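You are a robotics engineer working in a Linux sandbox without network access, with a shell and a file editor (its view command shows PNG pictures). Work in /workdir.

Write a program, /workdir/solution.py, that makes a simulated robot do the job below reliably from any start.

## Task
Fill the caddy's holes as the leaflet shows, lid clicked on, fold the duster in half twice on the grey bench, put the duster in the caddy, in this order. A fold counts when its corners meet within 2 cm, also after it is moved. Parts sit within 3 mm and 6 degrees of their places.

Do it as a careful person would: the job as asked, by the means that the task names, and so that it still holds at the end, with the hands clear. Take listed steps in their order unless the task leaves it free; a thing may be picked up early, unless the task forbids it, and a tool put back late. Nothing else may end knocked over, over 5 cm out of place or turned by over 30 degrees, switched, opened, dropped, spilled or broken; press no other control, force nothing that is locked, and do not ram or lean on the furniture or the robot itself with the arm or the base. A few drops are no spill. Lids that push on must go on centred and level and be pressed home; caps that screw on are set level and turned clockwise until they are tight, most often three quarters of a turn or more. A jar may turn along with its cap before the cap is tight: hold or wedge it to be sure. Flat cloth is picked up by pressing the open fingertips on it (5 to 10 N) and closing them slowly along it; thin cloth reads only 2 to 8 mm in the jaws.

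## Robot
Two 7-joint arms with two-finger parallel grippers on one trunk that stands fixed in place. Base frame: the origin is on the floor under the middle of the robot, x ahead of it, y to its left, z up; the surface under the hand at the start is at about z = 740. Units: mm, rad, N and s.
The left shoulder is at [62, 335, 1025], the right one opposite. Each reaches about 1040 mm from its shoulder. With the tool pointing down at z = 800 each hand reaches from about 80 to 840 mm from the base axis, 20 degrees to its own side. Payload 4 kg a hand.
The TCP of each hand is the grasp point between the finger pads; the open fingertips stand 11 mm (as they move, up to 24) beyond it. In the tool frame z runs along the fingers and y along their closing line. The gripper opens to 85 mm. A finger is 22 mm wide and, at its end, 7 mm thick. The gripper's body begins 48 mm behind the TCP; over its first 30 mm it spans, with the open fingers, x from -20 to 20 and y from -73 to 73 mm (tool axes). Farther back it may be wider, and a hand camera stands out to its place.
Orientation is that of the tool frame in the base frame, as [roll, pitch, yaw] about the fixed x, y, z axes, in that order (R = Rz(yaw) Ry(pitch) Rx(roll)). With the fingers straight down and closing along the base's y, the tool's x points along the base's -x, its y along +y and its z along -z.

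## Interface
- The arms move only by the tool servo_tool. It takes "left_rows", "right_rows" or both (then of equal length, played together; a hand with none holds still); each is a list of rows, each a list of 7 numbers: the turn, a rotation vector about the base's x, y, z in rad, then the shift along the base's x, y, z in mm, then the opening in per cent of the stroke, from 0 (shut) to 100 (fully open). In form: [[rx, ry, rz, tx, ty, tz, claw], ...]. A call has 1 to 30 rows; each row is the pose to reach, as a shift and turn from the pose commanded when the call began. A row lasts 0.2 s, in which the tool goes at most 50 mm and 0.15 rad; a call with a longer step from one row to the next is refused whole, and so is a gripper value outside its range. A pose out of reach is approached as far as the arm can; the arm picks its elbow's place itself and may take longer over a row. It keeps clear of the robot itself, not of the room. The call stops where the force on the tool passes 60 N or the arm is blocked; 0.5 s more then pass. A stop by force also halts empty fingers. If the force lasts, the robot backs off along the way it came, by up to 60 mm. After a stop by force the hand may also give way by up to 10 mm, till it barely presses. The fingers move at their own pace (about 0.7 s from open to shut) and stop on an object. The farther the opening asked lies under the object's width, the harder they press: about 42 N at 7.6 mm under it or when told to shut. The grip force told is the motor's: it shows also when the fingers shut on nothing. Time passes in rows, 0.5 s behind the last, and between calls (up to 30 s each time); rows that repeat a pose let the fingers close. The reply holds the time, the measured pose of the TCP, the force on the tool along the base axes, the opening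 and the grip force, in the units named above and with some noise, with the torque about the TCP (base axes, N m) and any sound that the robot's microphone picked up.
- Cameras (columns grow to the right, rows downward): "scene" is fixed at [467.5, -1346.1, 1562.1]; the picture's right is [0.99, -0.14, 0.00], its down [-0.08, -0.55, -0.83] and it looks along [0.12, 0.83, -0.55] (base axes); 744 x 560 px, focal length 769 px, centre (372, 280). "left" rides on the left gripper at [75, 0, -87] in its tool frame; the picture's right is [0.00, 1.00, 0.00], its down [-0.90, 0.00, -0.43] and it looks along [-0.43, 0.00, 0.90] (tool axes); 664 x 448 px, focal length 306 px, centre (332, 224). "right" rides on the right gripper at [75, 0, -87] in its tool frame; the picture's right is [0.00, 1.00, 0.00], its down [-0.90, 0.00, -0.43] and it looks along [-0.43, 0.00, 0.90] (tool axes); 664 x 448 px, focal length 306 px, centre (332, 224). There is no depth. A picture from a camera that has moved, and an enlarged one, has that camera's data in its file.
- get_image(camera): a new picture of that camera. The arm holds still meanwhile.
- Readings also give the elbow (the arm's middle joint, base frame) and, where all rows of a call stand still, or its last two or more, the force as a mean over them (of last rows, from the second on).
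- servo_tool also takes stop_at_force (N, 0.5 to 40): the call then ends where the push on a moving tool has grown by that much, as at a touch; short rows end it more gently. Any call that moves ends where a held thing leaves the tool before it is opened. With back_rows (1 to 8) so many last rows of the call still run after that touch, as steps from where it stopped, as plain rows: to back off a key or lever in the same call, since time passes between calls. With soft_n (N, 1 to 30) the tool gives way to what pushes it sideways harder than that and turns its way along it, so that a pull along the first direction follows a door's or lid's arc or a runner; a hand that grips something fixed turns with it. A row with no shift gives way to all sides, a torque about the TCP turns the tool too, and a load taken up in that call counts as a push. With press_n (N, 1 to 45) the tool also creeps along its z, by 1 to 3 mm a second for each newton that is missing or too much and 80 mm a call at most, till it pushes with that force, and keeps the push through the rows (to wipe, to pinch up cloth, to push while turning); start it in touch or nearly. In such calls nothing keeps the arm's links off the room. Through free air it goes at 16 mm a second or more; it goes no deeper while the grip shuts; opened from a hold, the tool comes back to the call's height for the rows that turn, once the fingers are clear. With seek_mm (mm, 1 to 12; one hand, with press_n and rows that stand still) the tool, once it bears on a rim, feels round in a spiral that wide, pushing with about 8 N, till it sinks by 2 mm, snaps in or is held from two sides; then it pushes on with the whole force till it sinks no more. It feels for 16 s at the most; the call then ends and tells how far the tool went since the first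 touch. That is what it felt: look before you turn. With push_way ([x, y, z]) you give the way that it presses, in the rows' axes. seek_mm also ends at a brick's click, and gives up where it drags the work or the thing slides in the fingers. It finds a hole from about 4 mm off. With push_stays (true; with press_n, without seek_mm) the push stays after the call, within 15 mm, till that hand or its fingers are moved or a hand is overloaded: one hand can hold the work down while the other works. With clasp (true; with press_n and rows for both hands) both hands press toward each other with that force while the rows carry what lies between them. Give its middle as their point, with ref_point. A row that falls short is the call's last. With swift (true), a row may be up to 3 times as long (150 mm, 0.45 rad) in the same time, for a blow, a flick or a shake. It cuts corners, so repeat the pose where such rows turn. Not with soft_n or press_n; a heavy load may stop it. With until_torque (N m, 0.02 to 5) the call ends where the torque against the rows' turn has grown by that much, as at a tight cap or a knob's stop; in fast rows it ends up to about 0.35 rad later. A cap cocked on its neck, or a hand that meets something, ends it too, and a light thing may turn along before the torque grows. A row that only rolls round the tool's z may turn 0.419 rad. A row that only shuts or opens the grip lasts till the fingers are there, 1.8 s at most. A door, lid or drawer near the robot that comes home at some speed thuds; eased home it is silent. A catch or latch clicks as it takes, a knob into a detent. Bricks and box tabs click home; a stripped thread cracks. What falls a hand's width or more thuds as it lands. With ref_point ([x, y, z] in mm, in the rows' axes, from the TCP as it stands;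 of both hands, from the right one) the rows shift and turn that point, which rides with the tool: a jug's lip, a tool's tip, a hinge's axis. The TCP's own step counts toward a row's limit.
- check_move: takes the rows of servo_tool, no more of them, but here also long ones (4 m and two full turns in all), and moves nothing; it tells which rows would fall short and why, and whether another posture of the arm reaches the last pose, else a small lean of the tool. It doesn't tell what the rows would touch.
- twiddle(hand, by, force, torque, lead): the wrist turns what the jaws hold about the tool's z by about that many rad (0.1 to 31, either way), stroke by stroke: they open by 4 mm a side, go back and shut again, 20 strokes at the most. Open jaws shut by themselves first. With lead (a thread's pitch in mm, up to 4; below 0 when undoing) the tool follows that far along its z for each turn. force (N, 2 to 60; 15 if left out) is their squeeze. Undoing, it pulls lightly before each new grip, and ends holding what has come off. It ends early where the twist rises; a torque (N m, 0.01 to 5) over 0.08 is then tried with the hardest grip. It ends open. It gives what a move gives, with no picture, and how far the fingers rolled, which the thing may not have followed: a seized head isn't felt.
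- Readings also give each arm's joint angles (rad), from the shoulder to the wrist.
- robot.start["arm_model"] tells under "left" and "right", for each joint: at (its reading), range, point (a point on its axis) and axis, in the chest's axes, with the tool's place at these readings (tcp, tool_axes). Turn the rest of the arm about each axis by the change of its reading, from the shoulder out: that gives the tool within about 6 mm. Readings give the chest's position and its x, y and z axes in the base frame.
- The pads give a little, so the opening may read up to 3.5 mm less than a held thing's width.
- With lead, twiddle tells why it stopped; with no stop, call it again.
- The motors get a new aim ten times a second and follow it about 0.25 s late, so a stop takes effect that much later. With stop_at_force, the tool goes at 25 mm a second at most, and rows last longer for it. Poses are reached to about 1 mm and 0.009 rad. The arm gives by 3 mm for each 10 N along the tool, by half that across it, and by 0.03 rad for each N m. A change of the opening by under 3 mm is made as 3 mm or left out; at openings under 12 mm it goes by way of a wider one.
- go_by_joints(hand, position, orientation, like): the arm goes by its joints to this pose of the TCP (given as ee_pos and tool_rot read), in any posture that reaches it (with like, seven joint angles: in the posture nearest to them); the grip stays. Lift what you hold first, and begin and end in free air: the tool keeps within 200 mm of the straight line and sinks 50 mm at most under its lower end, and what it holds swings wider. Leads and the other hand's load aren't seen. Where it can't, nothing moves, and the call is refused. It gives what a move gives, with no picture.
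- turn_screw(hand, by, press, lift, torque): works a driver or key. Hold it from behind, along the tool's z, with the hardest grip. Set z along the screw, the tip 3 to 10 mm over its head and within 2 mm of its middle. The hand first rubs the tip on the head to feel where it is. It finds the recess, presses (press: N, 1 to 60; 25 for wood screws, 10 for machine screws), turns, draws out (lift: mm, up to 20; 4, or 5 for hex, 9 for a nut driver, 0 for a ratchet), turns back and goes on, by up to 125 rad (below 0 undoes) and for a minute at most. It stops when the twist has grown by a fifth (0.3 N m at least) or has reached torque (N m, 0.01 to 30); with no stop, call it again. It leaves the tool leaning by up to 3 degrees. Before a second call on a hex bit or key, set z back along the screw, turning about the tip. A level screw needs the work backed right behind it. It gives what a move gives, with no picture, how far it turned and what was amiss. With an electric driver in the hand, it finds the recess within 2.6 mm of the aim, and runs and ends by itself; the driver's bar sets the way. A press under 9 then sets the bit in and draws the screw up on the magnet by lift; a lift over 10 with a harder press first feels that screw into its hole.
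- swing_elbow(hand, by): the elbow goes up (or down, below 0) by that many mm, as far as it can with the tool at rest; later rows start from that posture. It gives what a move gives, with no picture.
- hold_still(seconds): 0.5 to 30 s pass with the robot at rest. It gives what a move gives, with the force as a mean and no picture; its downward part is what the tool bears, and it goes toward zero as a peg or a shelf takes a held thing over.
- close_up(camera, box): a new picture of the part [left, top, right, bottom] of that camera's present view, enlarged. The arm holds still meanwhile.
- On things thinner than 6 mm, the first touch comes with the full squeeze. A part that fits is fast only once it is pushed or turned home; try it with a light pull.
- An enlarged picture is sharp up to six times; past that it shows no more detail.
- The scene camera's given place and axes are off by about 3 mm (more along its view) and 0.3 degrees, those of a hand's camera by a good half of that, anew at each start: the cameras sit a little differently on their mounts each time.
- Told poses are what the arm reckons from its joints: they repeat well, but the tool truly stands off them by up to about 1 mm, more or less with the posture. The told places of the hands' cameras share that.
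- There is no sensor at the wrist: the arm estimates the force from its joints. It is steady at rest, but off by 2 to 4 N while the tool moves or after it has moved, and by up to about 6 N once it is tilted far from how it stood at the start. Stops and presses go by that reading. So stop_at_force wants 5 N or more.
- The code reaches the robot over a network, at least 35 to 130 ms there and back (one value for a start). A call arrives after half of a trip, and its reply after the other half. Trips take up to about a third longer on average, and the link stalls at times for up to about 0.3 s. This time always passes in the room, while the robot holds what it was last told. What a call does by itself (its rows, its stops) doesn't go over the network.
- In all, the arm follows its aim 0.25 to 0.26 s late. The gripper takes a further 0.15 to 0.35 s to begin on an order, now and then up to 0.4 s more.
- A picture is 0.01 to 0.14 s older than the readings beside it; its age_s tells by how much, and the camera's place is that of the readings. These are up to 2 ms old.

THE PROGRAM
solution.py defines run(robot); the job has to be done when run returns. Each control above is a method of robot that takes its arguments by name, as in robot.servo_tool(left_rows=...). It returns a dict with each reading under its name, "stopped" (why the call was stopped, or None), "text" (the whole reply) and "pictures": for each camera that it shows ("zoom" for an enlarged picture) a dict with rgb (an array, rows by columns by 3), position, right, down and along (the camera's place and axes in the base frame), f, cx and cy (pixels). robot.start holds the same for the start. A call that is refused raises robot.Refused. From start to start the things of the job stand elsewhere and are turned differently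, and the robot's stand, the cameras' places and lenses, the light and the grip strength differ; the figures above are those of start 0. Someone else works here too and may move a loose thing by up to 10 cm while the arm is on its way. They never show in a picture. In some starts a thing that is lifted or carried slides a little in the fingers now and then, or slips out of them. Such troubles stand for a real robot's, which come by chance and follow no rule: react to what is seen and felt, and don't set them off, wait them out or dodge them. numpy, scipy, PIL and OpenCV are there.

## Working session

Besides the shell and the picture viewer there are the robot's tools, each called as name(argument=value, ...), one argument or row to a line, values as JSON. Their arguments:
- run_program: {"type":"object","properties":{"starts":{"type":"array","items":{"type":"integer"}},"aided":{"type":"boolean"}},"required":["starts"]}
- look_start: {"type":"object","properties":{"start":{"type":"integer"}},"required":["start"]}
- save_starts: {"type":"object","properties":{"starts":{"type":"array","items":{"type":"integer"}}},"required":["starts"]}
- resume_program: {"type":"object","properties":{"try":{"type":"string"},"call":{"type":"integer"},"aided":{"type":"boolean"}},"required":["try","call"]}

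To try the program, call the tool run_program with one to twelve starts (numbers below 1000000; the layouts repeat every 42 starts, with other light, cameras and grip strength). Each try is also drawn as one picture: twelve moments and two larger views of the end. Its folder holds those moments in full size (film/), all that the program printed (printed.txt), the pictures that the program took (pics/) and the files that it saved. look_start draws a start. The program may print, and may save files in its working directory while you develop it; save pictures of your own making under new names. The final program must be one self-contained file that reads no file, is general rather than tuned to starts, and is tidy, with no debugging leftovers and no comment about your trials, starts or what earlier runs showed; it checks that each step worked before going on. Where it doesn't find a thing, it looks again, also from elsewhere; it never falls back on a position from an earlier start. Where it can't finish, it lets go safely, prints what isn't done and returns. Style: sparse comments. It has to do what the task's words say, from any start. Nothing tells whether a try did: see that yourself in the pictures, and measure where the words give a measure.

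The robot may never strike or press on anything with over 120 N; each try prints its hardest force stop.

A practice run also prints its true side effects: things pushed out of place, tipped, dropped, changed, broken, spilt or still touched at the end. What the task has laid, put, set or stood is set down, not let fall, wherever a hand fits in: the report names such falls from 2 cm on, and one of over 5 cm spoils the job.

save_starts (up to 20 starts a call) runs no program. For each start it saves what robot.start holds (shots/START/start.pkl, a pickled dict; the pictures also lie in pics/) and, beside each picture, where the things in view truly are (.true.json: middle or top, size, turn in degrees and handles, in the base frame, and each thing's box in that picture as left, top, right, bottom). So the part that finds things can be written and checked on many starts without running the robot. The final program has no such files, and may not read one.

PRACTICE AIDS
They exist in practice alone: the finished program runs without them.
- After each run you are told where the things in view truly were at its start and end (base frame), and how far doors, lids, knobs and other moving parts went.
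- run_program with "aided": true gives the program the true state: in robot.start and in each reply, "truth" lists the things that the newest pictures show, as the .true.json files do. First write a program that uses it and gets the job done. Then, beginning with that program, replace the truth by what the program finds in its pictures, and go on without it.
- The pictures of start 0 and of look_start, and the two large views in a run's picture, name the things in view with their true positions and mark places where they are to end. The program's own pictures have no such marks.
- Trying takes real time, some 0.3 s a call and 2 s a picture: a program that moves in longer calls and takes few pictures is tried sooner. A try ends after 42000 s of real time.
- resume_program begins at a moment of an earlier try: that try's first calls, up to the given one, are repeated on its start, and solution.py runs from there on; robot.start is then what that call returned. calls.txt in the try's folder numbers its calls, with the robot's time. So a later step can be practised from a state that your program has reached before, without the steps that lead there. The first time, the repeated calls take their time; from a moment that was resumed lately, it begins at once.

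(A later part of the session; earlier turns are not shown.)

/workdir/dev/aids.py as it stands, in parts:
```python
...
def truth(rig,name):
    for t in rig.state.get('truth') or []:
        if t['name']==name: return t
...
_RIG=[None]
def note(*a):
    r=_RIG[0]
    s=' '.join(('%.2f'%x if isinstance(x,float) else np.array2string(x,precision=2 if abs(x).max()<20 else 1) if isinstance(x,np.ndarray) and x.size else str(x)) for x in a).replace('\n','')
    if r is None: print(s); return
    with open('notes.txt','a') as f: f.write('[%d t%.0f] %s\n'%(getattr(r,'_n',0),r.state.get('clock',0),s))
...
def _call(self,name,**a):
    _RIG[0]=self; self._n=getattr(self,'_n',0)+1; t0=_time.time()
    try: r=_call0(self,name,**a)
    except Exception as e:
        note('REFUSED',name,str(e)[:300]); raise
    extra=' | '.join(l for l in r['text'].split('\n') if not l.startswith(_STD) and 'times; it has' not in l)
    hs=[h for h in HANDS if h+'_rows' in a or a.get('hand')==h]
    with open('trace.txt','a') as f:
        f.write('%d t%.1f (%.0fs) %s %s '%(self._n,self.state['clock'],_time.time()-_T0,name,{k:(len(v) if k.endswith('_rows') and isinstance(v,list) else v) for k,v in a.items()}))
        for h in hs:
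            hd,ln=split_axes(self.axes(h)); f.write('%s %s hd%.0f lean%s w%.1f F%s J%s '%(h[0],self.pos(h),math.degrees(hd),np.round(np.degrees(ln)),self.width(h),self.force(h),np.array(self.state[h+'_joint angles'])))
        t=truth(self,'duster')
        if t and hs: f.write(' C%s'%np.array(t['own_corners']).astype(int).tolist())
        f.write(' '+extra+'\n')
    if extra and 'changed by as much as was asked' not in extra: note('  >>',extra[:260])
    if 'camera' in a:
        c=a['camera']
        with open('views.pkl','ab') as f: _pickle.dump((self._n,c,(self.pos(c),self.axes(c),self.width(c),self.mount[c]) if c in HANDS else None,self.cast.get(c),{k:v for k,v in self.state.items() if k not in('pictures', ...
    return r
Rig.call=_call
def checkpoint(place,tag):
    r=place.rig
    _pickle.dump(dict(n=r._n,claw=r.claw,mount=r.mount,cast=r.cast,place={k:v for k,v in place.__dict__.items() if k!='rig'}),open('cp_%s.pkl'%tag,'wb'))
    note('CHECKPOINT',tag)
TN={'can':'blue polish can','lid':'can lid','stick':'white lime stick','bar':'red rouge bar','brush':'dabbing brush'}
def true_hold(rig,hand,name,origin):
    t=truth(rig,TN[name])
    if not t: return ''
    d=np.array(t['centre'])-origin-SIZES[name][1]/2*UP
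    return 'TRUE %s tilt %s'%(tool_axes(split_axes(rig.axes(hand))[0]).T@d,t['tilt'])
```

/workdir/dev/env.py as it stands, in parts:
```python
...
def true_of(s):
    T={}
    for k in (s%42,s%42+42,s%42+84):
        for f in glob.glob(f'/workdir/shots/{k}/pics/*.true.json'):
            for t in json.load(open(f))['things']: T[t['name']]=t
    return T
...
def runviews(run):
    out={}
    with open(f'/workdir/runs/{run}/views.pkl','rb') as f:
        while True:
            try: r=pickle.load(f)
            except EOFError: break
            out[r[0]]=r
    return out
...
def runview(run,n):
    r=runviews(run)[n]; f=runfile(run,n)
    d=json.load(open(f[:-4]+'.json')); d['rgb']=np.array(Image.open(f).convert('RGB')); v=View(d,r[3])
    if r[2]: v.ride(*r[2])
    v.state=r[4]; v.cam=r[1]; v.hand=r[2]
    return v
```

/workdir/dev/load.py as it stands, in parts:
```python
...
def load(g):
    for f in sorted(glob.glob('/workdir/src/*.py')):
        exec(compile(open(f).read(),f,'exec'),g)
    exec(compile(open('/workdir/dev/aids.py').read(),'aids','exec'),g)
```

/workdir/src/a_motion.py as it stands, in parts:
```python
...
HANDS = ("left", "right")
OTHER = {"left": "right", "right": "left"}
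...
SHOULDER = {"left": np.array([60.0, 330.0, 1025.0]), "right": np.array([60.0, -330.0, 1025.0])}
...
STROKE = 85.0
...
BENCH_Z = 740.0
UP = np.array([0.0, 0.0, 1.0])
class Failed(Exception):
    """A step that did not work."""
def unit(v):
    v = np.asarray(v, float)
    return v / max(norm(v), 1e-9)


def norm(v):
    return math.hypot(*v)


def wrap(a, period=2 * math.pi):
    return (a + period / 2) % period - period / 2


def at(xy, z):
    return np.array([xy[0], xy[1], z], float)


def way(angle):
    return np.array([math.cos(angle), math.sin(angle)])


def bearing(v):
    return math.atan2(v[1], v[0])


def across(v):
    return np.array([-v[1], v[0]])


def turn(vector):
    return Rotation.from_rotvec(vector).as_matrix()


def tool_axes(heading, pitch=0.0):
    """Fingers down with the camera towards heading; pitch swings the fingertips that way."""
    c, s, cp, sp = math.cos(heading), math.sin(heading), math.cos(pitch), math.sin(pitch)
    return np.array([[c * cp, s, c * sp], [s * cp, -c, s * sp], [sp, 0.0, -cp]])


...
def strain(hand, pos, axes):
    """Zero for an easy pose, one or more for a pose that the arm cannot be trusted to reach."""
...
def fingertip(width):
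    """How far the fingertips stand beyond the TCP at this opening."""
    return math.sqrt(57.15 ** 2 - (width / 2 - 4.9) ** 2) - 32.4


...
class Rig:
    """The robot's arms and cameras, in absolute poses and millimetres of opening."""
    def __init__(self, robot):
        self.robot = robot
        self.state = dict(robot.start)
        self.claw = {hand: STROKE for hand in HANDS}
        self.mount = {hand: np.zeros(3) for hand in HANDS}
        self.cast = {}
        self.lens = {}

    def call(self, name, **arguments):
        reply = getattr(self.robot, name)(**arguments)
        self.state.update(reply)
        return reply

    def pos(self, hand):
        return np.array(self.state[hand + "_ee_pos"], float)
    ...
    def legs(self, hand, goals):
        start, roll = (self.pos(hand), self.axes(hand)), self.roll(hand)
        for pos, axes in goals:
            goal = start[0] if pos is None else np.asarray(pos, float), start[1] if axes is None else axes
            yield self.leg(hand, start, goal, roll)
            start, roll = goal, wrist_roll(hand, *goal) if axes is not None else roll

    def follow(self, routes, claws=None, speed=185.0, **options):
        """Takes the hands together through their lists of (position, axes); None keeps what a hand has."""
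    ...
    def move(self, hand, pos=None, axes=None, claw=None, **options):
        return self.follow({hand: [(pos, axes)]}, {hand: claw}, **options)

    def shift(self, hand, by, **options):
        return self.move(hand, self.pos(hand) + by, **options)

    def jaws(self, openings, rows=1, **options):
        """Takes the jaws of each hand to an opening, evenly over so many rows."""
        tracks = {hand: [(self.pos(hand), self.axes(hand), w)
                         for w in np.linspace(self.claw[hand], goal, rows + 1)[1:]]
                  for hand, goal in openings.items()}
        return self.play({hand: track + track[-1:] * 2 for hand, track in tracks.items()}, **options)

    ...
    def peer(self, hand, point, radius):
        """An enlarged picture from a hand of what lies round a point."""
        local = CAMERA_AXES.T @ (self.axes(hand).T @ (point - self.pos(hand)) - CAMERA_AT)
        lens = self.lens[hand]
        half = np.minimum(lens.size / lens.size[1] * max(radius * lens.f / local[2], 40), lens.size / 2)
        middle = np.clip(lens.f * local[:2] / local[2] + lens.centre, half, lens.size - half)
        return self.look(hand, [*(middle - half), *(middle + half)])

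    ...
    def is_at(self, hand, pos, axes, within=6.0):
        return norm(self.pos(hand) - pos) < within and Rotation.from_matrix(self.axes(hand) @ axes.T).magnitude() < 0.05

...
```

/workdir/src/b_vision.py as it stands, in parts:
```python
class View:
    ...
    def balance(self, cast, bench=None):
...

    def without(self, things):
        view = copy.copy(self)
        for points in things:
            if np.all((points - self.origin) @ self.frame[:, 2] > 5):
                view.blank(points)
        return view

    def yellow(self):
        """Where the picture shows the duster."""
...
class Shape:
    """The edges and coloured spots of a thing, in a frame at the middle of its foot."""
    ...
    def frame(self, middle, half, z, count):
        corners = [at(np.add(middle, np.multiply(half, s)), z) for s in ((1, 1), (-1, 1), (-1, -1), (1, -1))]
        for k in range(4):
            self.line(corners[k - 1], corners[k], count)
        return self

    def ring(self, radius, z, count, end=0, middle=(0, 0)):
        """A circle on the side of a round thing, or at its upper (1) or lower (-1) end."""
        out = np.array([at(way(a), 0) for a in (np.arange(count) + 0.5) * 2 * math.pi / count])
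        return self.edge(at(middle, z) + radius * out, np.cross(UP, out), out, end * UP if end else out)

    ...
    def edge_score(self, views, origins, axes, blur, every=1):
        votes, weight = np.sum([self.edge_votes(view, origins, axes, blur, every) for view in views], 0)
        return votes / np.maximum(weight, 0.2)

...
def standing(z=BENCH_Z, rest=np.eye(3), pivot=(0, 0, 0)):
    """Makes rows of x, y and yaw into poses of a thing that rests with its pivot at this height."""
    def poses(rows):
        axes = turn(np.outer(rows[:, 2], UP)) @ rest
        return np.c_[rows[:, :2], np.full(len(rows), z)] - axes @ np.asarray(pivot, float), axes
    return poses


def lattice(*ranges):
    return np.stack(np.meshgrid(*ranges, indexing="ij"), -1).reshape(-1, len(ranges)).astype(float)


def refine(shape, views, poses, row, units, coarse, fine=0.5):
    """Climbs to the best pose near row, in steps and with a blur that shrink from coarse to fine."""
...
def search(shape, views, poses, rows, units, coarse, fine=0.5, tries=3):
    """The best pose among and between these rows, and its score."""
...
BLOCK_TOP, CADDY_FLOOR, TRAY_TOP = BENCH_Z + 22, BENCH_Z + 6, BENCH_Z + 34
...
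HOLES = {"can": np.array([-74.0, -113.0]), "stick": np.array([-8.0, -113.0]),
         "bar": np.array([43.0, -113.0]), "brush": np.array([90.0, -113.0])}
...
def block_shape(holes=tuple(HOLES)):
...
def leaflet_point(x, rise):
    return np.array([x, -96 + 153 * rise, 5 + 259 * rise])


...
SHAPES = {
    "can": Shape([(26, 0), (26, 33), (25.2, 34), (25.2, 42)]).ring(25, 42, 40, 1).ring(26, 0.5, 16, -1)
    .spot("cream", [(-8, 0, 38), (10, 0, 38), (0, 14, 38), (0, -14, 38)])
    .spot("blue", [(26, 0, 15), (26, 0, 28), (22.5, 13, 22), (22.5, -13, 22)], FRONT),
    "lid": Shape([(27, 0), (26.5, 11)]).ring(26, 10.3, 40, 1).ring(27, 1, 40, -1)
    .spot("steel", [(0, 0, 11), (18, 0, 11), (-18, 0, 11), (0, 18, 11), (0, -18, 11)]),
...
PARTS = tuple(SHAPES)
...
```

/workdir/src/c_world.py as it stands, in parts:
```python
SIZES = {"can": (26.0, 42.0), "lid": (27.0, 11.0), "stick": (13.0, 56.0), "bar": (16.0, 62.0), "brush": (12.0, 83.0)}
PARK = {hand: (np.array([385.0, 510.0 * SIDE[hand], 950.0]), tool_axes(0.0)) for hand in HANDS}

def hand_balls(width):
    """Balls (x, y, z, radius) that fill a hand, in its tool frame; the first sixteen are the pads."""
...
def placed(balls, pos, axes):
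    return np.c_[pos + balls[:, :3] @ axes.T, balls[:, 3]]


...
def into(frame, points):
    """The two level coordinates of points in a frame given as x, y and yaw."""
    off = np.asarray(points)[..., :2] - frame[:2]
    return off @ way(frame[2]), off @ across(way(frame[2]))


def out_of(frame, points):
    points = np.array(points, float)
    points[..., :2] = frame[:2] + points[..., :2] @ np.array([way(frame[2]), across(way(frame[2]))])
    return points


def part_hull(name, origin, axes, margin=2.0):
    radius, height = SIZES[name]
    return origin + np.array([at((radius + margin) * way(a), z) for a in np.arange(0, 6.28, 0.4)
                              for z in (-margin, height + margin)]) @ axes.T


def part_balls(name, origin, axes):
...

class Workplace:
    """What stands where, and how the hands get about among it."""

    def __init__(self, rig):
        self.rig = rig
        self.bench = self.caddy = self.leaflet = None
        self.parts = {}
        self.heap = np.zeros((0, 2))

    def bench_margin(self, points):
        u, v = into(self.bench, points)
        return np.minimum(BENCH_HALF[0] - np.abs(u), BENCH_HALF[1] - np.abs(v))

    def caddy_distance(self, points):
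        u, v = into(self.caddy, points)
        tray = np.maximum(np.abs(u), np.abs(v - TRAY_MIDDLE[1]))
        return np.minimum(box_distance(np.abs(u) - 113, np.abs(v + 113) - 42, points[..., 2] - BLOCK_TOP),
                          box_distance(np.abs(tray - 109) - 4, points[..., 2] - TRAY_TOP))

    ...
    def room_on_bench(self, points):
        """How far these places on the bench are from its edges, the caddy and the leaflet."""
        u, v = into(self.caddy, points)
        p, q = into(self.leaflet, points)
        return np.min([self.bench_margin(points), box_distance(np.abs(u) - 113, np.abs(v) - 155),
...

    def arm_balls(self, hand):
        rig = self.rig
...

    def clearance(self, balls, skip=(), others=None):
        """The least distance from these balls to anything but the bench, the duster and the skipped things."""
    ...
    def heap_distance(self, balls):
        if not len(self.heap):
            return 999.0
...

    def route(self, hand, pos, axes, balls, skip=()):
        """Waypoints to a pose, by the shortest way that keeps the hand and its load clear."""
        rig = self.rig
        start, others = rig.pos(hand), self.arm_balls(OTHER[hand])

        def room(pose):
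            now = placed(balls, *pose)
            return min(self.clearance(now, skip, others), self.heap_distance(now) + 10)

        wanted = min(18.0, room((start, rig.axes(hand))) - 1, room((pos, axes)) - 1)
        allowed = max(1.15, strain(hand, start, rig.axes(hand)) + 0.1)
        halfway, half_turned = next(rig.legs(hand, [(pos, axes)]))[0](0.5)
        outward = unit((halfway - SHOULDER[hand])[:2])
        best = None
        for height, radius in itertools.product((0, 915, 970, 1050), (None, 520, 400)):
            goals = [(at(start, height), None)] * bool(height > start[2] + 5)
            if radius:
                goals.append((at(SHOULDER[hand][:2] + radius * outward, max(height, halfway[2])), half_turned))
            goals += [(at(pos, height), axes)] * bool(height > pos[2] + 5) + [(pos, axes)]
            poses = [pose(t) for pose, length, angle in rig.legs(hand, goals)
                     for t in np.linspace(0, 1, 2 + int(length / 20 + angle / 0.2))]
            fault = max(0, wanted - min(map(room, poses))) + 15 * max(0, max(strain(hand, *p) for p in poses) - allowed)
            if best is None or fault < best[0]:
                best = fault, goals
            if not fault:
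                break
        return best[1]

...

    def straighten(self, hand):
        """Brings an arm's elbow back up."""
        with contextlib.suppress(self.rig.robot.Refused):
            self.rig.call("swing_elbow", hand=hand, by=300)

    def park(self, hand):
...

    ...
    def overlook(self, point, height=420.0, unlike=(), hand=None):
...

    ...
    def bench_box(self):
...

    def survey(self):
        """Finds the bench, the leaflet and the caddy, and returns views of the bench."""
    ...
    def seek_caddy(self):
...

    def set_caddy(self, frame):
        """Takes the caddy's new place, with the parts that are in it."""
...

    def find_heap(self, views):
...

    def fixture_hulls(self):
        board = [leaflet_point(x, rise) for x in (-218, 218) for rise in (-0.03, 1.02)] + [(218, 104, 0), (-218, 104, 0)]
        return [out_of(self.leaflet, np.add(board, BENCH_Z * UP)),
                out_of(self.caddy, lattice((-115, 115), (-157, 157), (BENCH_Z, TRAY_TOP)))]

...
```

View /workdir/tmp/a.png

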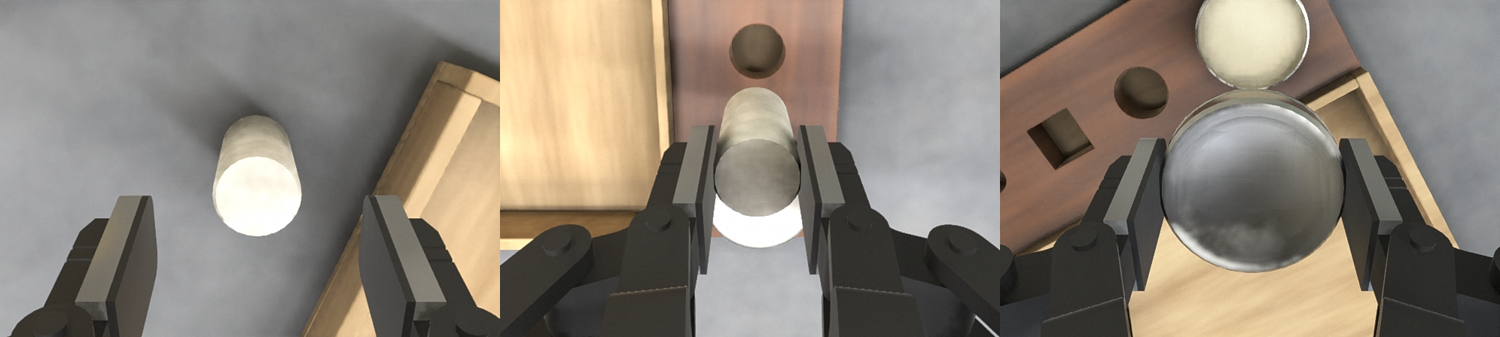

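```bash
cd /workdir && python3 - <<'E'
import re
def sub(f,a,b,n=1):
    s=open(f).read(); assert a in s,(f,a); open(f,'w').write(s.replace(a,b,n))
A,B,C='src/a_motion.py','src/b_vision.py','src/c_world.py'
sub(A,"""        self.lens = {}

""","""        self.lens = {}
        self.sounds = ""

""")
sub(A,"""        self.state.update(reply)
        return reply
""","""        self.state.update(reply)
        self.sounds += str(reply.get("heard", ""))
        return reply
""")
sub(B,'''    """Makes rows of x, y and yaw into poses of a thing that rests with its pivot at this height."""
    def poses(rows):
        axes = turn(np.outer(rows[:, 2], UP)) @ rest
        return np.c_[rows[:, :2], np.full(len(rows), z)] - axes @ np.asarray(pivot, float), axes
''','''    """Makes rows of x, y and yaw into poses of a thing with its pivot at height z, a number or a function of rows."""
    def poses(rows):
        axes = turn(np.outer(rows[:, 2], UP)) @ rest
        heights = z(rows) if callable(z) else np.full(len(rows), z)
        return np.c_[rows[:, :2], heights] - axes @ np.asarray(pivot, float), axes
''')
sub(B,'''    def without(self, things):
        view = copy.copy(self)
''','''    def without(self, things):
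        """This view with the duster and these things left out."""
        view = copy.copy(self)
        view.open = self.open * (cv2.dilate(self.yellow().astype(np.uint8), np.ones((3, 3))) == 0)
''')
sub(C,'''PARK = {''','''# For each part: its width in the jaws, the height on it that is gripped, and how far the fingertips pass that.
GRIPS = {"can": (52.0, 30.0, 8.5), "lid": (53.5, 6.5, 4.2), "stick": (26.0, 40.0, 14.0),
         "bar": (24.0, 43.0, 15.0), "brush": (20.0, 39.0, 14.0)}
PARK = {''')
sub(C,'''class Workplace:''','''def is_lying(axes):
    return abs(axes[2, 2]) < 0.5


def resting(name, ground, lying):
    """Makes rows of x, y and yaw into poses of a part that stands, or lies with its top towards yaw."""
    width, height, _ = GRIPS[name]
    if lying:
        return standing(lambda rows: ground(rows) + width / 2, turn([0, math.pi / 2, 0]), height * UP)
    return standing(ground)


def pose_of(poses, row):
    origins, axes = poses(np.array([row], float))
    return origins[0], axes[0]


def row_of(name, origin, axes):
    return at(origin + GRIPS[name][1] * axes[:, 2], bearing(axes[:, 2 if is_lying(axes) else 0]))


class Workplace:''')
sub(C,'''    def caddy_distance(self''','''    def ground(self, points):
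        """The height that a thing at these places rests on."""
        u, v = into(self.caddy, points)
        return np.where((np.abs(u) < 113) & (np.abs(v) < 155), np.where(v < -71, BLOCK_TOP, CADDY_FLOOR), BENCH_Z)

    def caddy_distance(self''')
s=open(C).read()
i=s.index("    def route(self"); j=s.index("    def straighten")
s=s[:i]+'''    def route(self, hand, pos, axes, balls, loaded):
        """Waypoints to a pose that keep a hand clear; a load stays low, over the bench and beside the duster."""
        rig = self.rig
        start, others = rig.pos(hand), self.arm_balls(OTHER[hand])

        def room(pose):
            now = placed(balls, *pose)
            return min(self.clearance(now, others=others), self.heap_distance(now) + 10)

        def footing(pose):
            below = at(pose[0] + 20 * pose[1][:, 2], BENCH_Z)
            return min(self.bench_margin(below), self.heap_distance(np.array([[*below, 0]])))

        ends = (start, rig.axes(hand)), (pos, axes)
        wanted = min(12.0 if loaded else 18.0, min(map(room, ends)) - 1)
        sure = min(40.0, min(map(footing, ends)) - 1)
        allowed = max(1.15, strain(hand, *ends[0]) + 0.1)
        halfway, half_turned = next(rig.legs(hand, [(pos, axes)]))[0](0.5)
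        outward = unit((halfway - SHOULDER[hand])[:2])
        best = None
        for height, radius in itertools.product((0, 860, 915, 970, 1050), (None, 520, 400, 630)):
            goals = [(at(start, height), None)] * bool(height > start[2] + 5)
            if radius:
                goals.append((at(SHOULDER[hand][:2] + radius * outward, max(height, halfway[2])), half_turned))
            goals += [(at(pos, height), axes)] * bool(height > pos[2] + 5) + [(pos, axes)]
            poses = [pose(t) for pose, length, angle in rig.legs(hand, goals)
                     for t in np.linspace(0, 1, 2 + int(length / 20 + angle / 0.2))]
            fault = max(0, wanted - min(map(room, poses))) + 15 * max(0, max(strain(hand, *p) for p in poses) - allowed)
            if loaded:
                fault += max(0, sure - min(map(footing, poses))) / 20
            if best is None or fault < best[0] - 0.1:
                best = fault, goals
            if fault < 0.1:
                break
        return best[1]

    def travel(self, hand, pos, axes, claw=None, load=None):
        """Brings a hand through free air to a pose; load is balls in its tool frame."""
        rig = self.rig
        loaded = load is not None
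        balls = np.concatenate([hand_balls(max(rig.width(hand), claw or 0))] + [load] * loaded)
        for attempt in range(2):
            if rig.is_at(hand, pos, axes, 1.0) and claw in (None, rig.claw[hand]):
                return
            held = rig.width(hand)
            rig.follow({hand: self.route(hand, pos, axes, balls, loaded)}, {hand: claw}, 140 if loaded else 185)
            if loaded and rig.width(hand) < held - 2.5:
                raise Failed("the load left the fingers")
            if rig.is_at(hand, pos, axes):
                return
            if attempt == 0:
                self.straighten(hand)
        raise Failed(f"the {hand} hand did not reach its place")

'''+s[j:]
i=s.index("    def fixture_hulls")
s=s[:i]+'''    def hulls(self, but=None):
        """Points round the leaflet and round each known part."""
        board = [leaflet_point(x, rise) for x in (-218, 218) for rise in (-0.03, 1.02)] + [(218, 104, 0), (-218, 104, 0)]
        parts = [part_hull(name, *pose) for name, pose in self.parts.items() if name != but]
        return [out_of(self.leaflet, np.add(board, BENCH_Z * UP))] + parts

    def spot_part(self, name, views, places, lying=False):
        """The score and the pose of the best match of a part at or between these places."""
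        yaws = np.arange(0, 6.28, 0.314) if lying else (0, 0.52, 1.05) if name == "bar" else (0,)
        rows = np.concatenate([np.c_[places[:, :2], np.full(len(places), yaw)] for yaw in yaws])
        poses, spin = resting(name, self.ground, lying), 0.04 if lying else 0.07 * (name == "bar")
        row, score = search(SHAPES[name], [view.without(self.hulls(name)) for view in views], poses, rows, (1, 1, spin), 3, 1.2)
        note("spot", name, lying, row, score)
        return score, pose_of(poses, row)

    def find_parts(self, views):
        places = out_of(self.bench, lattice(np.arange(-345, 260, 4), np.arange(-605, 605, 4)))
        places = places[self.room_on_bench(places) > 5]
        views = [view.without([out_of(self.caddy, lattice((-115, 115), (-157, 157), (BENCH_Z, TRAY_TOP)))]) for view in views]
        for name in ("bar", "can", "stick", "lid", "brush"):
            score, pose = self.spot_part(name, views, places)
            if score > 0.33:
                self.parts[name] = pose

    def seek_part(self, name, near=None):
        """Looks for a part, standing or lying, first near a place and then all over the bench."""
        middles = [self.bench[:2] + [x, y] for x in (-190, 20) for y in (0, 380, -380)]
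        for middle in middles if near is None else [near[:2]] + middles:
            places = middle + lattice(np.arange(-200, 201, 4), np.arange(-240, 241, 4))
            places = places[self.bench_margin(places) > 5]
            with contextlib.suppress(Failed):
                views = [self.overlook(middle, 340)]
                views.append(self.overlook(middle, 340, [views[0].origin]))
                rests = (False,) if name == "lid" else (False, True)
                score, pose = max((self.spot_part(name, views, places, lying) for lying in rests), key=lambda match: match[0])
                if score > 0.33:
                    self.parts[name] = pose
                    return
        raise Failed(f"the {name} was not found")
'''
open(C,'w').write(s)
E
cat > src/d_parts.py <<'E'
PITCHES = (0.0, 0.2, -0.2, 0.4, -0.35, 0.6)
CAN_TOP = CADDY_FLOOR + 42
LID_SEAT = CADDY_FLOOR + 34.5
HOVER = 56.0


def grip_point(name, pose, axes):
    """Where the TCP is when it holds a part that rests in this pose."""
    width, height, depth = GRIPS[name]
    above_ground = width / 2 if is_lying(pose[1]) else height
    depth = min(depth, (above_ground - 1.5 - 9 * abs(axes[2, 0])) / -axes[2, 2])
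    return pose[0] + height * pose[1][:, 2] - (fingertip(width) - depth) * axes[:, 2]


def headroom(name, axes):
    """How far a hand rises from its grip to be clear of a part."""
    return (GRIPS[name][0] / 2 if is_lying(axes) else SIZES[name][1] - GRIPS[name][1]) + 42


def heading_of(axes):
    return bearing(across(axes[:, 1]))


def cheapest(options):
    return min(options, key=lambda option: option[0])


class Filler:
    """Puts the parts into the caddy. A hold is a part's pose in the tool frame."""

    def __init__(self, place):
        self.place, self.rig = place, place.rig
        self.hand = self.hold = self.source = self.lost_at = None
        self.first_slide = 0.0

    def seat(self, name):
        if name == "lid":
            return at(self.place.parts["can"][0], LID_SEAT), turn(self.place.caddy[2] * UP)
        return at(out_of(self.place.caddy, HOLES[name]), CADDY_FLOOR), turn(self.place.caddy[2] * UP)

    def stance(self, hand, name, pose, pitch, turns=None, seated=False):
        """The cost and the tool axes of the best way to hold a part in this pose, headed by one of turns from its yaw."""
        place = self.place
        outward, yaw = bearing(pose[0] - SHOULDER[hand]), row_of(name, *pose)[2]
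        balls = hand_balls(GRIPS[name][0] + (10 if seated else 22))
        parked = placed(hand_balls(STROKE), *PARK[OTHER[hand]])
        options = [(math.inf, None)]
        for swing in turns or np.arange(0, 6.28, math.pi / (2 if name == "bar" else 12)):
            axes = tool_axes(yaw + swing, pitch)
            pos = grip_point(name, pose, axes)
            effort = max(strain(hand, pos, axes), strain(hand, at(pos, 890), axes))
            if effort >= 1:
                continue
            swept = np.concatenate([placed(balls, pos + z * UP, axes) for z in (0, 25, 60)])
            room = place.clearance(swept, (name, "can") if pose[0][2] > BLOCK_TOP + 12 else (name,), parked)
            if room > 1.5:
                cost = 1.5 * effort ** 2 + 0.15 * abs(wrap(yaw + swing - outward)) + max(0, 12 - room) / 5
                options.append((cost + max(0, 10 - place.heap_distance(swept)) / 6 + 0.3 * seated * abs(math.sin(swing)), axes))
        return cheapest(options)

    def carry_plan(self, hand, name, source, goal, seated=False, turns=None, pitches=PITCHES, tip_by=0.0):
        """The cheapest (cost, hand, axes to pick with, axes to put down with) between two poses."""
        best = (math.inf, hand, None, None)
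        for pitch in pitches:
            if 3 * abs(pitch) < best[0]:
                cost, pick = self.stance(hand, name, source, pitch, turns)
                if cost < math.inf:
                    more, put = self.stance(hand, name, goal, pitch + tip_by, None if tip_by else turns, seated)
                    best = cheapest([best, (cost + more + 3 * abs(pitch), hand, pick, put)])
        return best

    def free_spots(self, name):
        """Free places on the bench that both hands get at, the best first."""
        place = self.place
        spots = lattice(np.arange(320, 700, 20), np.arange(-260, 460, 20), [BENCH_Z])
        room = place.room_on_bench(spots) + 25
        for other, (origin, _) in place.parts.items():
            if other != name:
                room = np.minimum(room, np.linalg.norm(spots[:, :2] - origin[:2], axis=1) - SIZES[other][0])
        if len(place.heap):
            room = np.minimum(room, np.linalg.norm(spots[:, None, :2] - place.heap, axis=2).min(1))
        far = np.max([np.linalg.norm(spots[:, :2] - SHOULDER[hand][:2], axis=1) for hand in HANDS], 0)
        cost = np.maximum(far - 600, 0) / 60 + np.maximum(130 - room, 0) / 30 + np.abs(spots[:, 1]) / 400
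        return spots[room > 65][np.argsort(cost[room > 65])]

    def ways_onward(self, name):
        """Plans that take a standing part to its seat, or to where the other hand gets it."""
        source, seat = self.place.parts[name], self.seat(name)
        plans = [(*self.carry_plan(hand, name, source, seat, True), None) for hand in HANDS]
        if cheapest(plans)[0] > 4:
            for spot, hand in itertools.product(self.free_spots(name)[:12:6], HANDS):
                last = "left" if seat[0][1] > 0 else "right"
                goal = spot, turn(bearing(spot - SHOULDER[last]) * UP)
                cost, *first = self.carry_plan(hand, name, source, goal)
                if cost < math.inf and norm(spot - source[0]) > 40:
                    plans.append((cost + 2 + self.carry_plan(last, name, goal, seat, True)[0], *first, goal))
        return plans

    def ways_up(self, name):
        """Plans that stand a lying part up, or lay it where that can be done."""
        source, plans = self.place.parts[name], []
        for spot, hand in itertools.product(self.free_spots(name)[:24:8], HANDS):
            outward = bearing(spot - SHOULDER[hand])
            upright = spot, turn(outward * UP)
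            laid = pose_of(resting(name, self.place.ground, True), at(spot, outward + math.pi))
            for swing, pitches, tip_by in ((math.pi, (0.9, 1.05), -math.pi / 2), (0.0, (-0.55, -0.7), math.pi / 2)):
                plans.append((*self.carry_plan(hand, name, source, upright, False, [swing], pitches, tip_by), upright))
                cost, *rest = self.carry_plan(hand, name, source, laid, False, [swing])
                plans.append((cost + 8, *rest, laid))
        return plans

    def sight(self, hand, name):
        """Looks closely at a resting part and takes its exact place."""
        place = self.place
        origin, axes = place.parts[name]
        lying, known = is_lying(axes), row_of(name, origin, axes)
        view = self.rig.peer(hand, origin + SIZES[name][1] * 0.6 * axes[:, 2], 55).without([])
        poses = resting(name, place.ground, True) if lying else standing(origin[2])
        spin = 0.04 if lying else 0.07 * (name == "bar")
        rows = lattice(np.arange(-15, 16, 2.5), np.arange(-15, 16, 2.5), np.arange(-12, 13, 3) * spin if spin else [0])
        row, score = search(SHAPES[name], [view], poses, known + rows, (1, 1, spin), 1.5, 0.4, 2)
        note("sight", name, row, score, row - known)
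        if score > 0.27:
            place.parts[name] = pose_of(poses, row)
        return score > 0.27

    def settle(self, hand, pos, axes):
        """Takes out what is left between the hand and a pose."""
        rig = self.rig
        if norm(rig.pos(hand) - pos) > 0.35 or Rotation.from_matrix(rig.axes(hand) @ axes.T).magnitude() > 0.006:
            rig.move(hand, pos, axes, speed=40)

    def pick(self, hand, name, axes):
        place, rig = self.place, self.rig
        width, planned = GRIPS[name][0], place.parts[name]
        above = grip_point(name, planned, axes) + headroom(name, planned[1]) * UP
        place.travel(hand, above, axes, claw=min(width + 22, STROKE))
        if not self.sight(hand, name):
            raise Failed(f"the {name} is not where it was")
        pose = place.parts[name]
        axes = pose[1] @ planned[1].T @ axes
        pos = grip_point(name, pose, axes)
        rig.move(hand, at(pos, above[2] - 15), axes)
        rig.move(hand, pos, axes, speed=60, stop_at_force=12)
        if rig.pos(hand)[2] > pos[2] + 4:
            raise Failed(f"the fingers met something at the {name}")
        self.settle(hand, pos, axes)
        rig.jaws({hand: width - 10}, 4)
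        note("grip", name, rig.width(hand), rig.state[hand + "_finger_force"], rig.pos(hand) - pos)
        self.check_grip(name)
        del place.parts[name]
        self.source = pose, axes
        self.hold = rig.axes(hand).T @ (pose[0] - rig.pos(hand)) * [1, 0, 1], axes.T @ pose[1]
        self.first_slide = self.slide(hand, name, 5)
        rig.shift(hand, 22 * UP, speed=80)

    def holds(self, name):
        return abs(self.rig.width(self.hand) - GRIPS[name][0] + 1) < 3.5 and self.rig.claw[self.hand] < GRIPS[name][0] - 5

    def check_grip(self, name):
        if not self.holds(name):
            raise Failed(f"the {name} is not in the jaws")

    def held_pose(self, hand):
        return self.rig.pos(hand) + self.rig.axes(hand) @ self.hold[0], self.rig.axes(hand) @ self.hold[1]

    def slide(self, hand, name, limit):
        """How far along the fingers the held part appears to sit from where it should."""
        origin, axes = self.held_pose(hand)
        view = self.rig.peer(hand, origin + SIZES[name][1] * 0.6 * axes[:, 2], 50)
        slides = np.arange(-limit, limit, 0.25)
        origins = origin + np.outer(slides, self.rig.axes(hand)[:, 2])
        scores = SHAPES[name].edge_score([view], origins, np.tile(axes, (len(slides), 1, 1)), 0.7)
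        note("slide", name, slides[np.argmax(scores)], scores.max(), true_hold(self.rig, hand, name, origin, axes))
        return slides[np.argmax(scores)]

    def carry(self, hand, name, origin, axes):
        """Brings the held part to a place, and takes note if it has slid in the fingers."""
        self.check_grip(name)
        self.place.travel(hand, origin - axes @ self.hold[0], axes, load=part_balls(name, *self.hold))
        self.check_grip(name)
        slid = self.slide(hand, name, 24) - self.first_slide
        if abs(slid) > 1.4:
            self.hold = self.hold[0] + [0, 0, slid], self.hold[1]

    def sight_caddy(self, hand, name, held):
        """Takes the caddy's exact place from a close view of its holes."""
        place = self.place
        view = self.rig.peer(hand, at(self.seat(name)[0], BLOCK_TOP), 95).without([held] + place.hulls())
        shape = block_shape([hole for hole in HOLES if PARTS.index(hole) >= PARTS.index(name)])
        hole = at(HOLES.get(name, HOLES["can"]), 0)
        poses = standing(lambda rows: BENCH_Z + rows[:, 3], pivot=hole)
        start = np.array([*out_of(place.caddy, hole)[:2], place.caddy[2], 0])
        rows = start + lattice(np.arange(-12, 13, 3), np.arange(-12, 13, 3), (-0.04, 0, 0.04), [0])
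        row, score = search(shape, [view], poses, rows, (1, 1, 0.01, 1), 2, 0.5, 2)
        note("block", name, (row - start) * [1, 1, 57.3, 1], score, shape.edge_score([view], *poses(row[None]), 0.5))
        if score < 0.2 or shape.edge_score([view], *poses(row[None]), 0.5)[0] < 0.48 or abs(row[3]) > 5:
            raise Failed("the caddy is not where it was")
        place.set_caddy(at(pose_of(poses, row)[0], row[2]))

    def sight_can(self, hand, held):
        origin, axes = self.seat("can")
        view = self.rig.peer(hand, at(origin, CAN_TOP), 45).without([held])
        rim = Shape([(25, 0), (25, 1)]).ring(25, 0, 60, 1).spot("cream", [(8, 0, -4), (0, 12, -4), (0, -12, -4)])
        row, score = refine(rim, [view], standing(CAN_TOP), at(origin, 0), (1, 1, 0), 1.0, 0.4)
        note("rim", row[:2] - origin[:2], score)
        if score < 0.25 or norm(row[:2] - origin[:2]) > 4:
            raise Failed("the open can is not in its hole")
        self.place.parts["can"] = at(row, origin[2]), axes

    def insert(self, hand, name, axes):
        place, rig = self.place, self.rig
        planned = place.caddy[2]
        mouth = CAN_TOP if name == "lid" else BLOCK_TOP
        back = at(way(heading_of(axes)), 0) * (SIZES[name][0] + 5)
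        self.carry(hand, name, at(self.seat(name)[0], mouth + HOVER) - back, axes)
        held = part_hull(name, *self.held_pose(hand), 3)
        self.sight_caddy(hand, name, held)
        if name == "lid":
            self.sight_can(hand, held)
        axes, seat = turn((place.caddy[2] - planned) * UP) @ axes, self.seat(name)
        home = seat[0] - axes @ self.hold[0]
        entry = home + (mouth - seat[0][2]) * UP
        rig.follow({hand: [(at(home, rig.pos(hand)[2]), axes), (entry + 4 * UP, axes)]}, speed=90)
        self.check_grip(name)
        self.settle(hand, entry + 4 * UP, axes)
        rig.sounds = ""
        rig.move(hand, entry - 5.5 * UP, axes, speed=15)
        note("entry", name, rig.pos(hand) - entry, rig.force(hand))
        if name != "lid":
            if rig.pos(hand)[2] > entry[2] - 3:
                rig.jaws({hand: rig.claw[hand]}, 3, press_n=8, seek_mm=4, push_way=[0, 0, -1])
            else:
                rig.shift(hand, (home[2] - rig.pos(hand)[2]) * UP, speed=20)
            note("home", name, rig.pos(hand) - home, rig.force(hand))
            if rig.pos(hand)[2] > home[2] + 8:
                raise Failed(f"the {name} did not go into its hole")
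        self.let_go(hand, name, seat)
        if name == "lid":
            self.press_lid(hand, axes)
        if not self.sight(hand, name) or norm(place.parts[name][0] - seat[0]) > 3.5:
            raise Failed(f"the {name} does not sit in its place")

    def press_lid(self, hand, axes):
        """Presses the middle of the lid with the fingertips, harder and harder till it clicks."""
        rig = self.rig
        clear = rig.pos(hand)
        corner = [-7 * np.sign(round(axes[2, 0], 1)), 0, fingertip(12)]
        touch = self.place.parts["lid"][0] + 12.5 * UP - axes @ corner
        rig.jaws({hand: 12}, 2)
        rig.move(hand, touch + 8 * UP, axes, speed=70)
        rig.move(hand, touch + 2 * UP, axes, speed=12)
        for force in (8, 15, 22, 30, 38, 45):
            if force <= 15 or "snap" not in rig.sounds:
                rig.jaws({hand: 12}, 2, press_n=force, push_way=[0, 0, -1])
                note("press", force, rig.pos(hand) - touch, rig.force(hand), rig.sounds)
        rig.shift(hand, 15 * UP, speed=40)
        rig.move(hand, clear, axes, claw=70)
        if "snap" not in rig.sounds:
            raise Failed("the lid did not click on")

    def let_go(self, hand, name, pose):
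        self.rig.jaws({hand: GRIPS[name][0] + 10}, 3)
        self.place.parts[name] = pose
        self.rig.shift(hand, headroom(name, pose[1]) * UP, speed=90)

    def set_down(self, hand, name, pose, axes):
        self.carry(hand, name, pose[0] + 24 * UP, axes)
        self.rig.move(hand, pose[0] - axes @ self.hold[0] - 0.5 * UP, axes, speed=25)
        self.let_go(hand, name, (pose[0], axes @ self.hold[1]))

    def advance(self, name):
        """Carries a part one stage on its way, and tells whether it is now in its place."""
        plans = self.ways_up(name) if is_lying(self.place.parts[name][1]) else self.ways_onward(name)
        cost, hand, pick, put, goal = cheapest(plans + [(math.inf,) * 5])
        note("plan", name, np.array([p[0] for p in plans]), hand, goal is None)
        if cost == math.inf:
            raise Failed(f"no hand can take the {name} to its place")
        self.hand = hand
        self.place.park(OTHER[hand])
        self.pick(hand, name, pick)
        if goal is None:
            self.insert(hand, name, put)
        else:
            self.set_down(hand, name, goal, put)
        return goal is None

    def recover(self, name):
        """Frees the hand after a trouble, and forgets where the part is unless it is in sight."""
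        place, rig, hand = self.place, self.rig, self.hand
        self.lost_at = rig.pos(hand)
        rig.shift(hand, max(0.0, 850 - rig.pos(hand)[2]) * UP, speed=60)
        if self.holds(name) and name not in place.parts:
            with contextlib.suppress(Failed):
                self.set_down(hand, name, *self.source)
        if name in place.parts and not self.sight(hand, name):
            self.lost_at = place.parts.pop(name)[0]
        place.seek_caddy()

    def fit(self, name):
        place = self.place
        self.lost_at = None
        for _ in range(9):
            self.hand = None
            if name not in place.parts:
                place.seek_part(name, self.lost_at)
            try:
                if self.advance(name):
                    return
            except Failed as trouble:
                print(f"{trouble}; trying again")
                note("TROUBLE", trouble)
                if self.hand is None:
                    raise
                self.recover(name)
        raise Failed(f"the {name} could not be put in its place")
E
python3 - <<'E'
s=open('/workdir/dev/aids.py').read()
i=s.index('def true_hold')
s=s[:i]+'''def true_hold(rig,hand,name,origin,axes):
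    t=truth(rig,TN[name])
    if not t: return ''
    d=np.array(t['centre'])-origin-SIZES[name][1]/2*axes[:,2]
    return 'TRUE(tool) %s tilt %s pitch %.1f'%(rig.axes(hand).T@d,t['tilt'],rig.axes(hand)[2,0])
def restore(robot):
    import glob
    for f in sorted(glob.glob('/workdir/runs/*/cp_*.pkl'))[::-1]:
        d=_pickle.load(open(f,'rb'))
        if 'sig' in d and abs(np.array(d['sig'])-np.r_[robot.start['left_ee_pos'],robot.start['right_ee_pos'],robot.start['clock']]).max()<2.5:
            r=Rig(robot); r.claw,r.mount,r.cast,r.lens,r._n=d['claw'],d['mount'],d['cast'],d['lens'],d['n']
            p=Workplace(r); p.__dict__.update(d['place']); p.extra=d.get('extra'); _RIG[0]=r; note('restored',f); return p
'''
s=s.replace("def checkpoint(place,tag):","def checkpoint(place,tag,extra=None):").replace("dict(n=r._n,","dict(n=r._n,extra=extra,sig=np.r_[r.pos('left'),r.pos('right'),r.state['clock']],lens={h:__import__('types').SimpleNamespace(size=v.size,f=v.f,centre=v.centre) for h,v in r.lens.items()},")
s=s.replace("if extra and 'changed by as much as was asked' not in extra:","if extra and 'changed by as much as was asked' not in extra and not (extra.startswith('stops so far') and len(extra)<18):")
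open('/workdir/dev/aids.py','w').write(s)
E
cat > solution.py <<'E'
import os; os.environ['OPENBLAS_NUM_THREADS']='1'
import sys; sys.path.insert(0,'/workdir/dev')
import load; load.load(globals())
def run(robot):
    place=Workplace(Rig(robot))
    place.find_parts(place.survey())
    f=Filler(place)
    for n in PARTS:
        try: f.fit(n)
        except Failed as e: print('FAILED',e)
    for h in HANDS: place.park(h)
    checkpoint(place,'filled')
E
cp solution.py tmp/stub_fill.py
cat > tmp/t3.py <<'E'
import sys,time; sys.path.insert(0,'/workdir/dev')
from env import *
run='010_start19'
vs=[runview(run,n) for n in runviews(run)]
vs=[v for v in vs if v.cam!='scene' and v.f<400]
class R: start=vs[-1].state
p=Workplace(Rig(R)); p.bench=np.array([629.9,-128.8,0]); p.leaflet=np.array([823,-37.5,-1.7]); p.caddy=np.array([522.5,-503,0.77])
for v in vs: v.balance(None,p.bench_box())
p.find_heap(vs); t=time.time(); p.find_parts(vs); print(time.time()-t, true_of(19)[TN['can']]['centre'])
f=Filler(p)
print([x[0] for x in f.ways_onward('can')])
pl=np.array([420,200])+lattice(np.arange(-200,201,4),np.arange(-240,241,4))
for n in ('stick','bar','brush','can'):
    t=time.time(); p.spot_part(n,vs[-2:],pl,True); print(time.time()-t)
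for yaw in np.arange(0,6.28,0.785):
    p.parts['brush']=pose_of(resting('brush',p.ground,True),[520,-200,yaw]); t=time.time()
    print(round(yaw,1),np.array([x[0] for x in f.ways_up('brush')])[:8],time.time()-t)
E
python3 tmp/t3.py
```

```text
spot bar False [438.9 228.2   0.8] 0.57
spot can False [435.6 110.    0. ] 0.48
spot stick False [ 424.6 -209.2    0. ] 0.52
spot lid False [344.5 231.8   0. ] 0.70
spot brush False [ 332.9 -216.7    0. ] 0.58
3.085657835006714 [433.0, 112.0, 761.0]
[inf, np.float64(3.6261996374117387)]
spot stick True [257.2  42.3   2.1] 0.38
1.7736899852752686
spot bar True [436.1 232.1   5.1] 0.20
0.9547905921936035
spot brush True [219.8  85.9   5.3] 0.16
0.7246472835540771
spot can True [431.  105.7   4.1] 0.17
0.8356504440307617
0.0 [inf 9.4 inf inf inf inf 1.9 inf] 0.17932486534118652
0.8 [ inf  inf  inf  inf  inf 11.2  1.9  inf] 0.1641709804534912
1.6 [3.  9.  2.6 inf 3.7 8.3 2.  inf] 0.8134362697601318
2.4 [inf 8.7 inf inf inf 8.1 2.6 inf] 0.2810986042022705
3.1 [inf 9.2 3.6 inf inf 8.  inf inf] 0.3034529685974121
3.9 [inf inf inf inf inf 8.1 3.6 inf] 0.11419057846069336
4.7 [inf 9.8 inf inf inf 8.2 2.2 inf] 0.18705487251281738
5.5 [inf inf inf inf 4.3 8.4 2.  inf] 0.4377305507659912
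```

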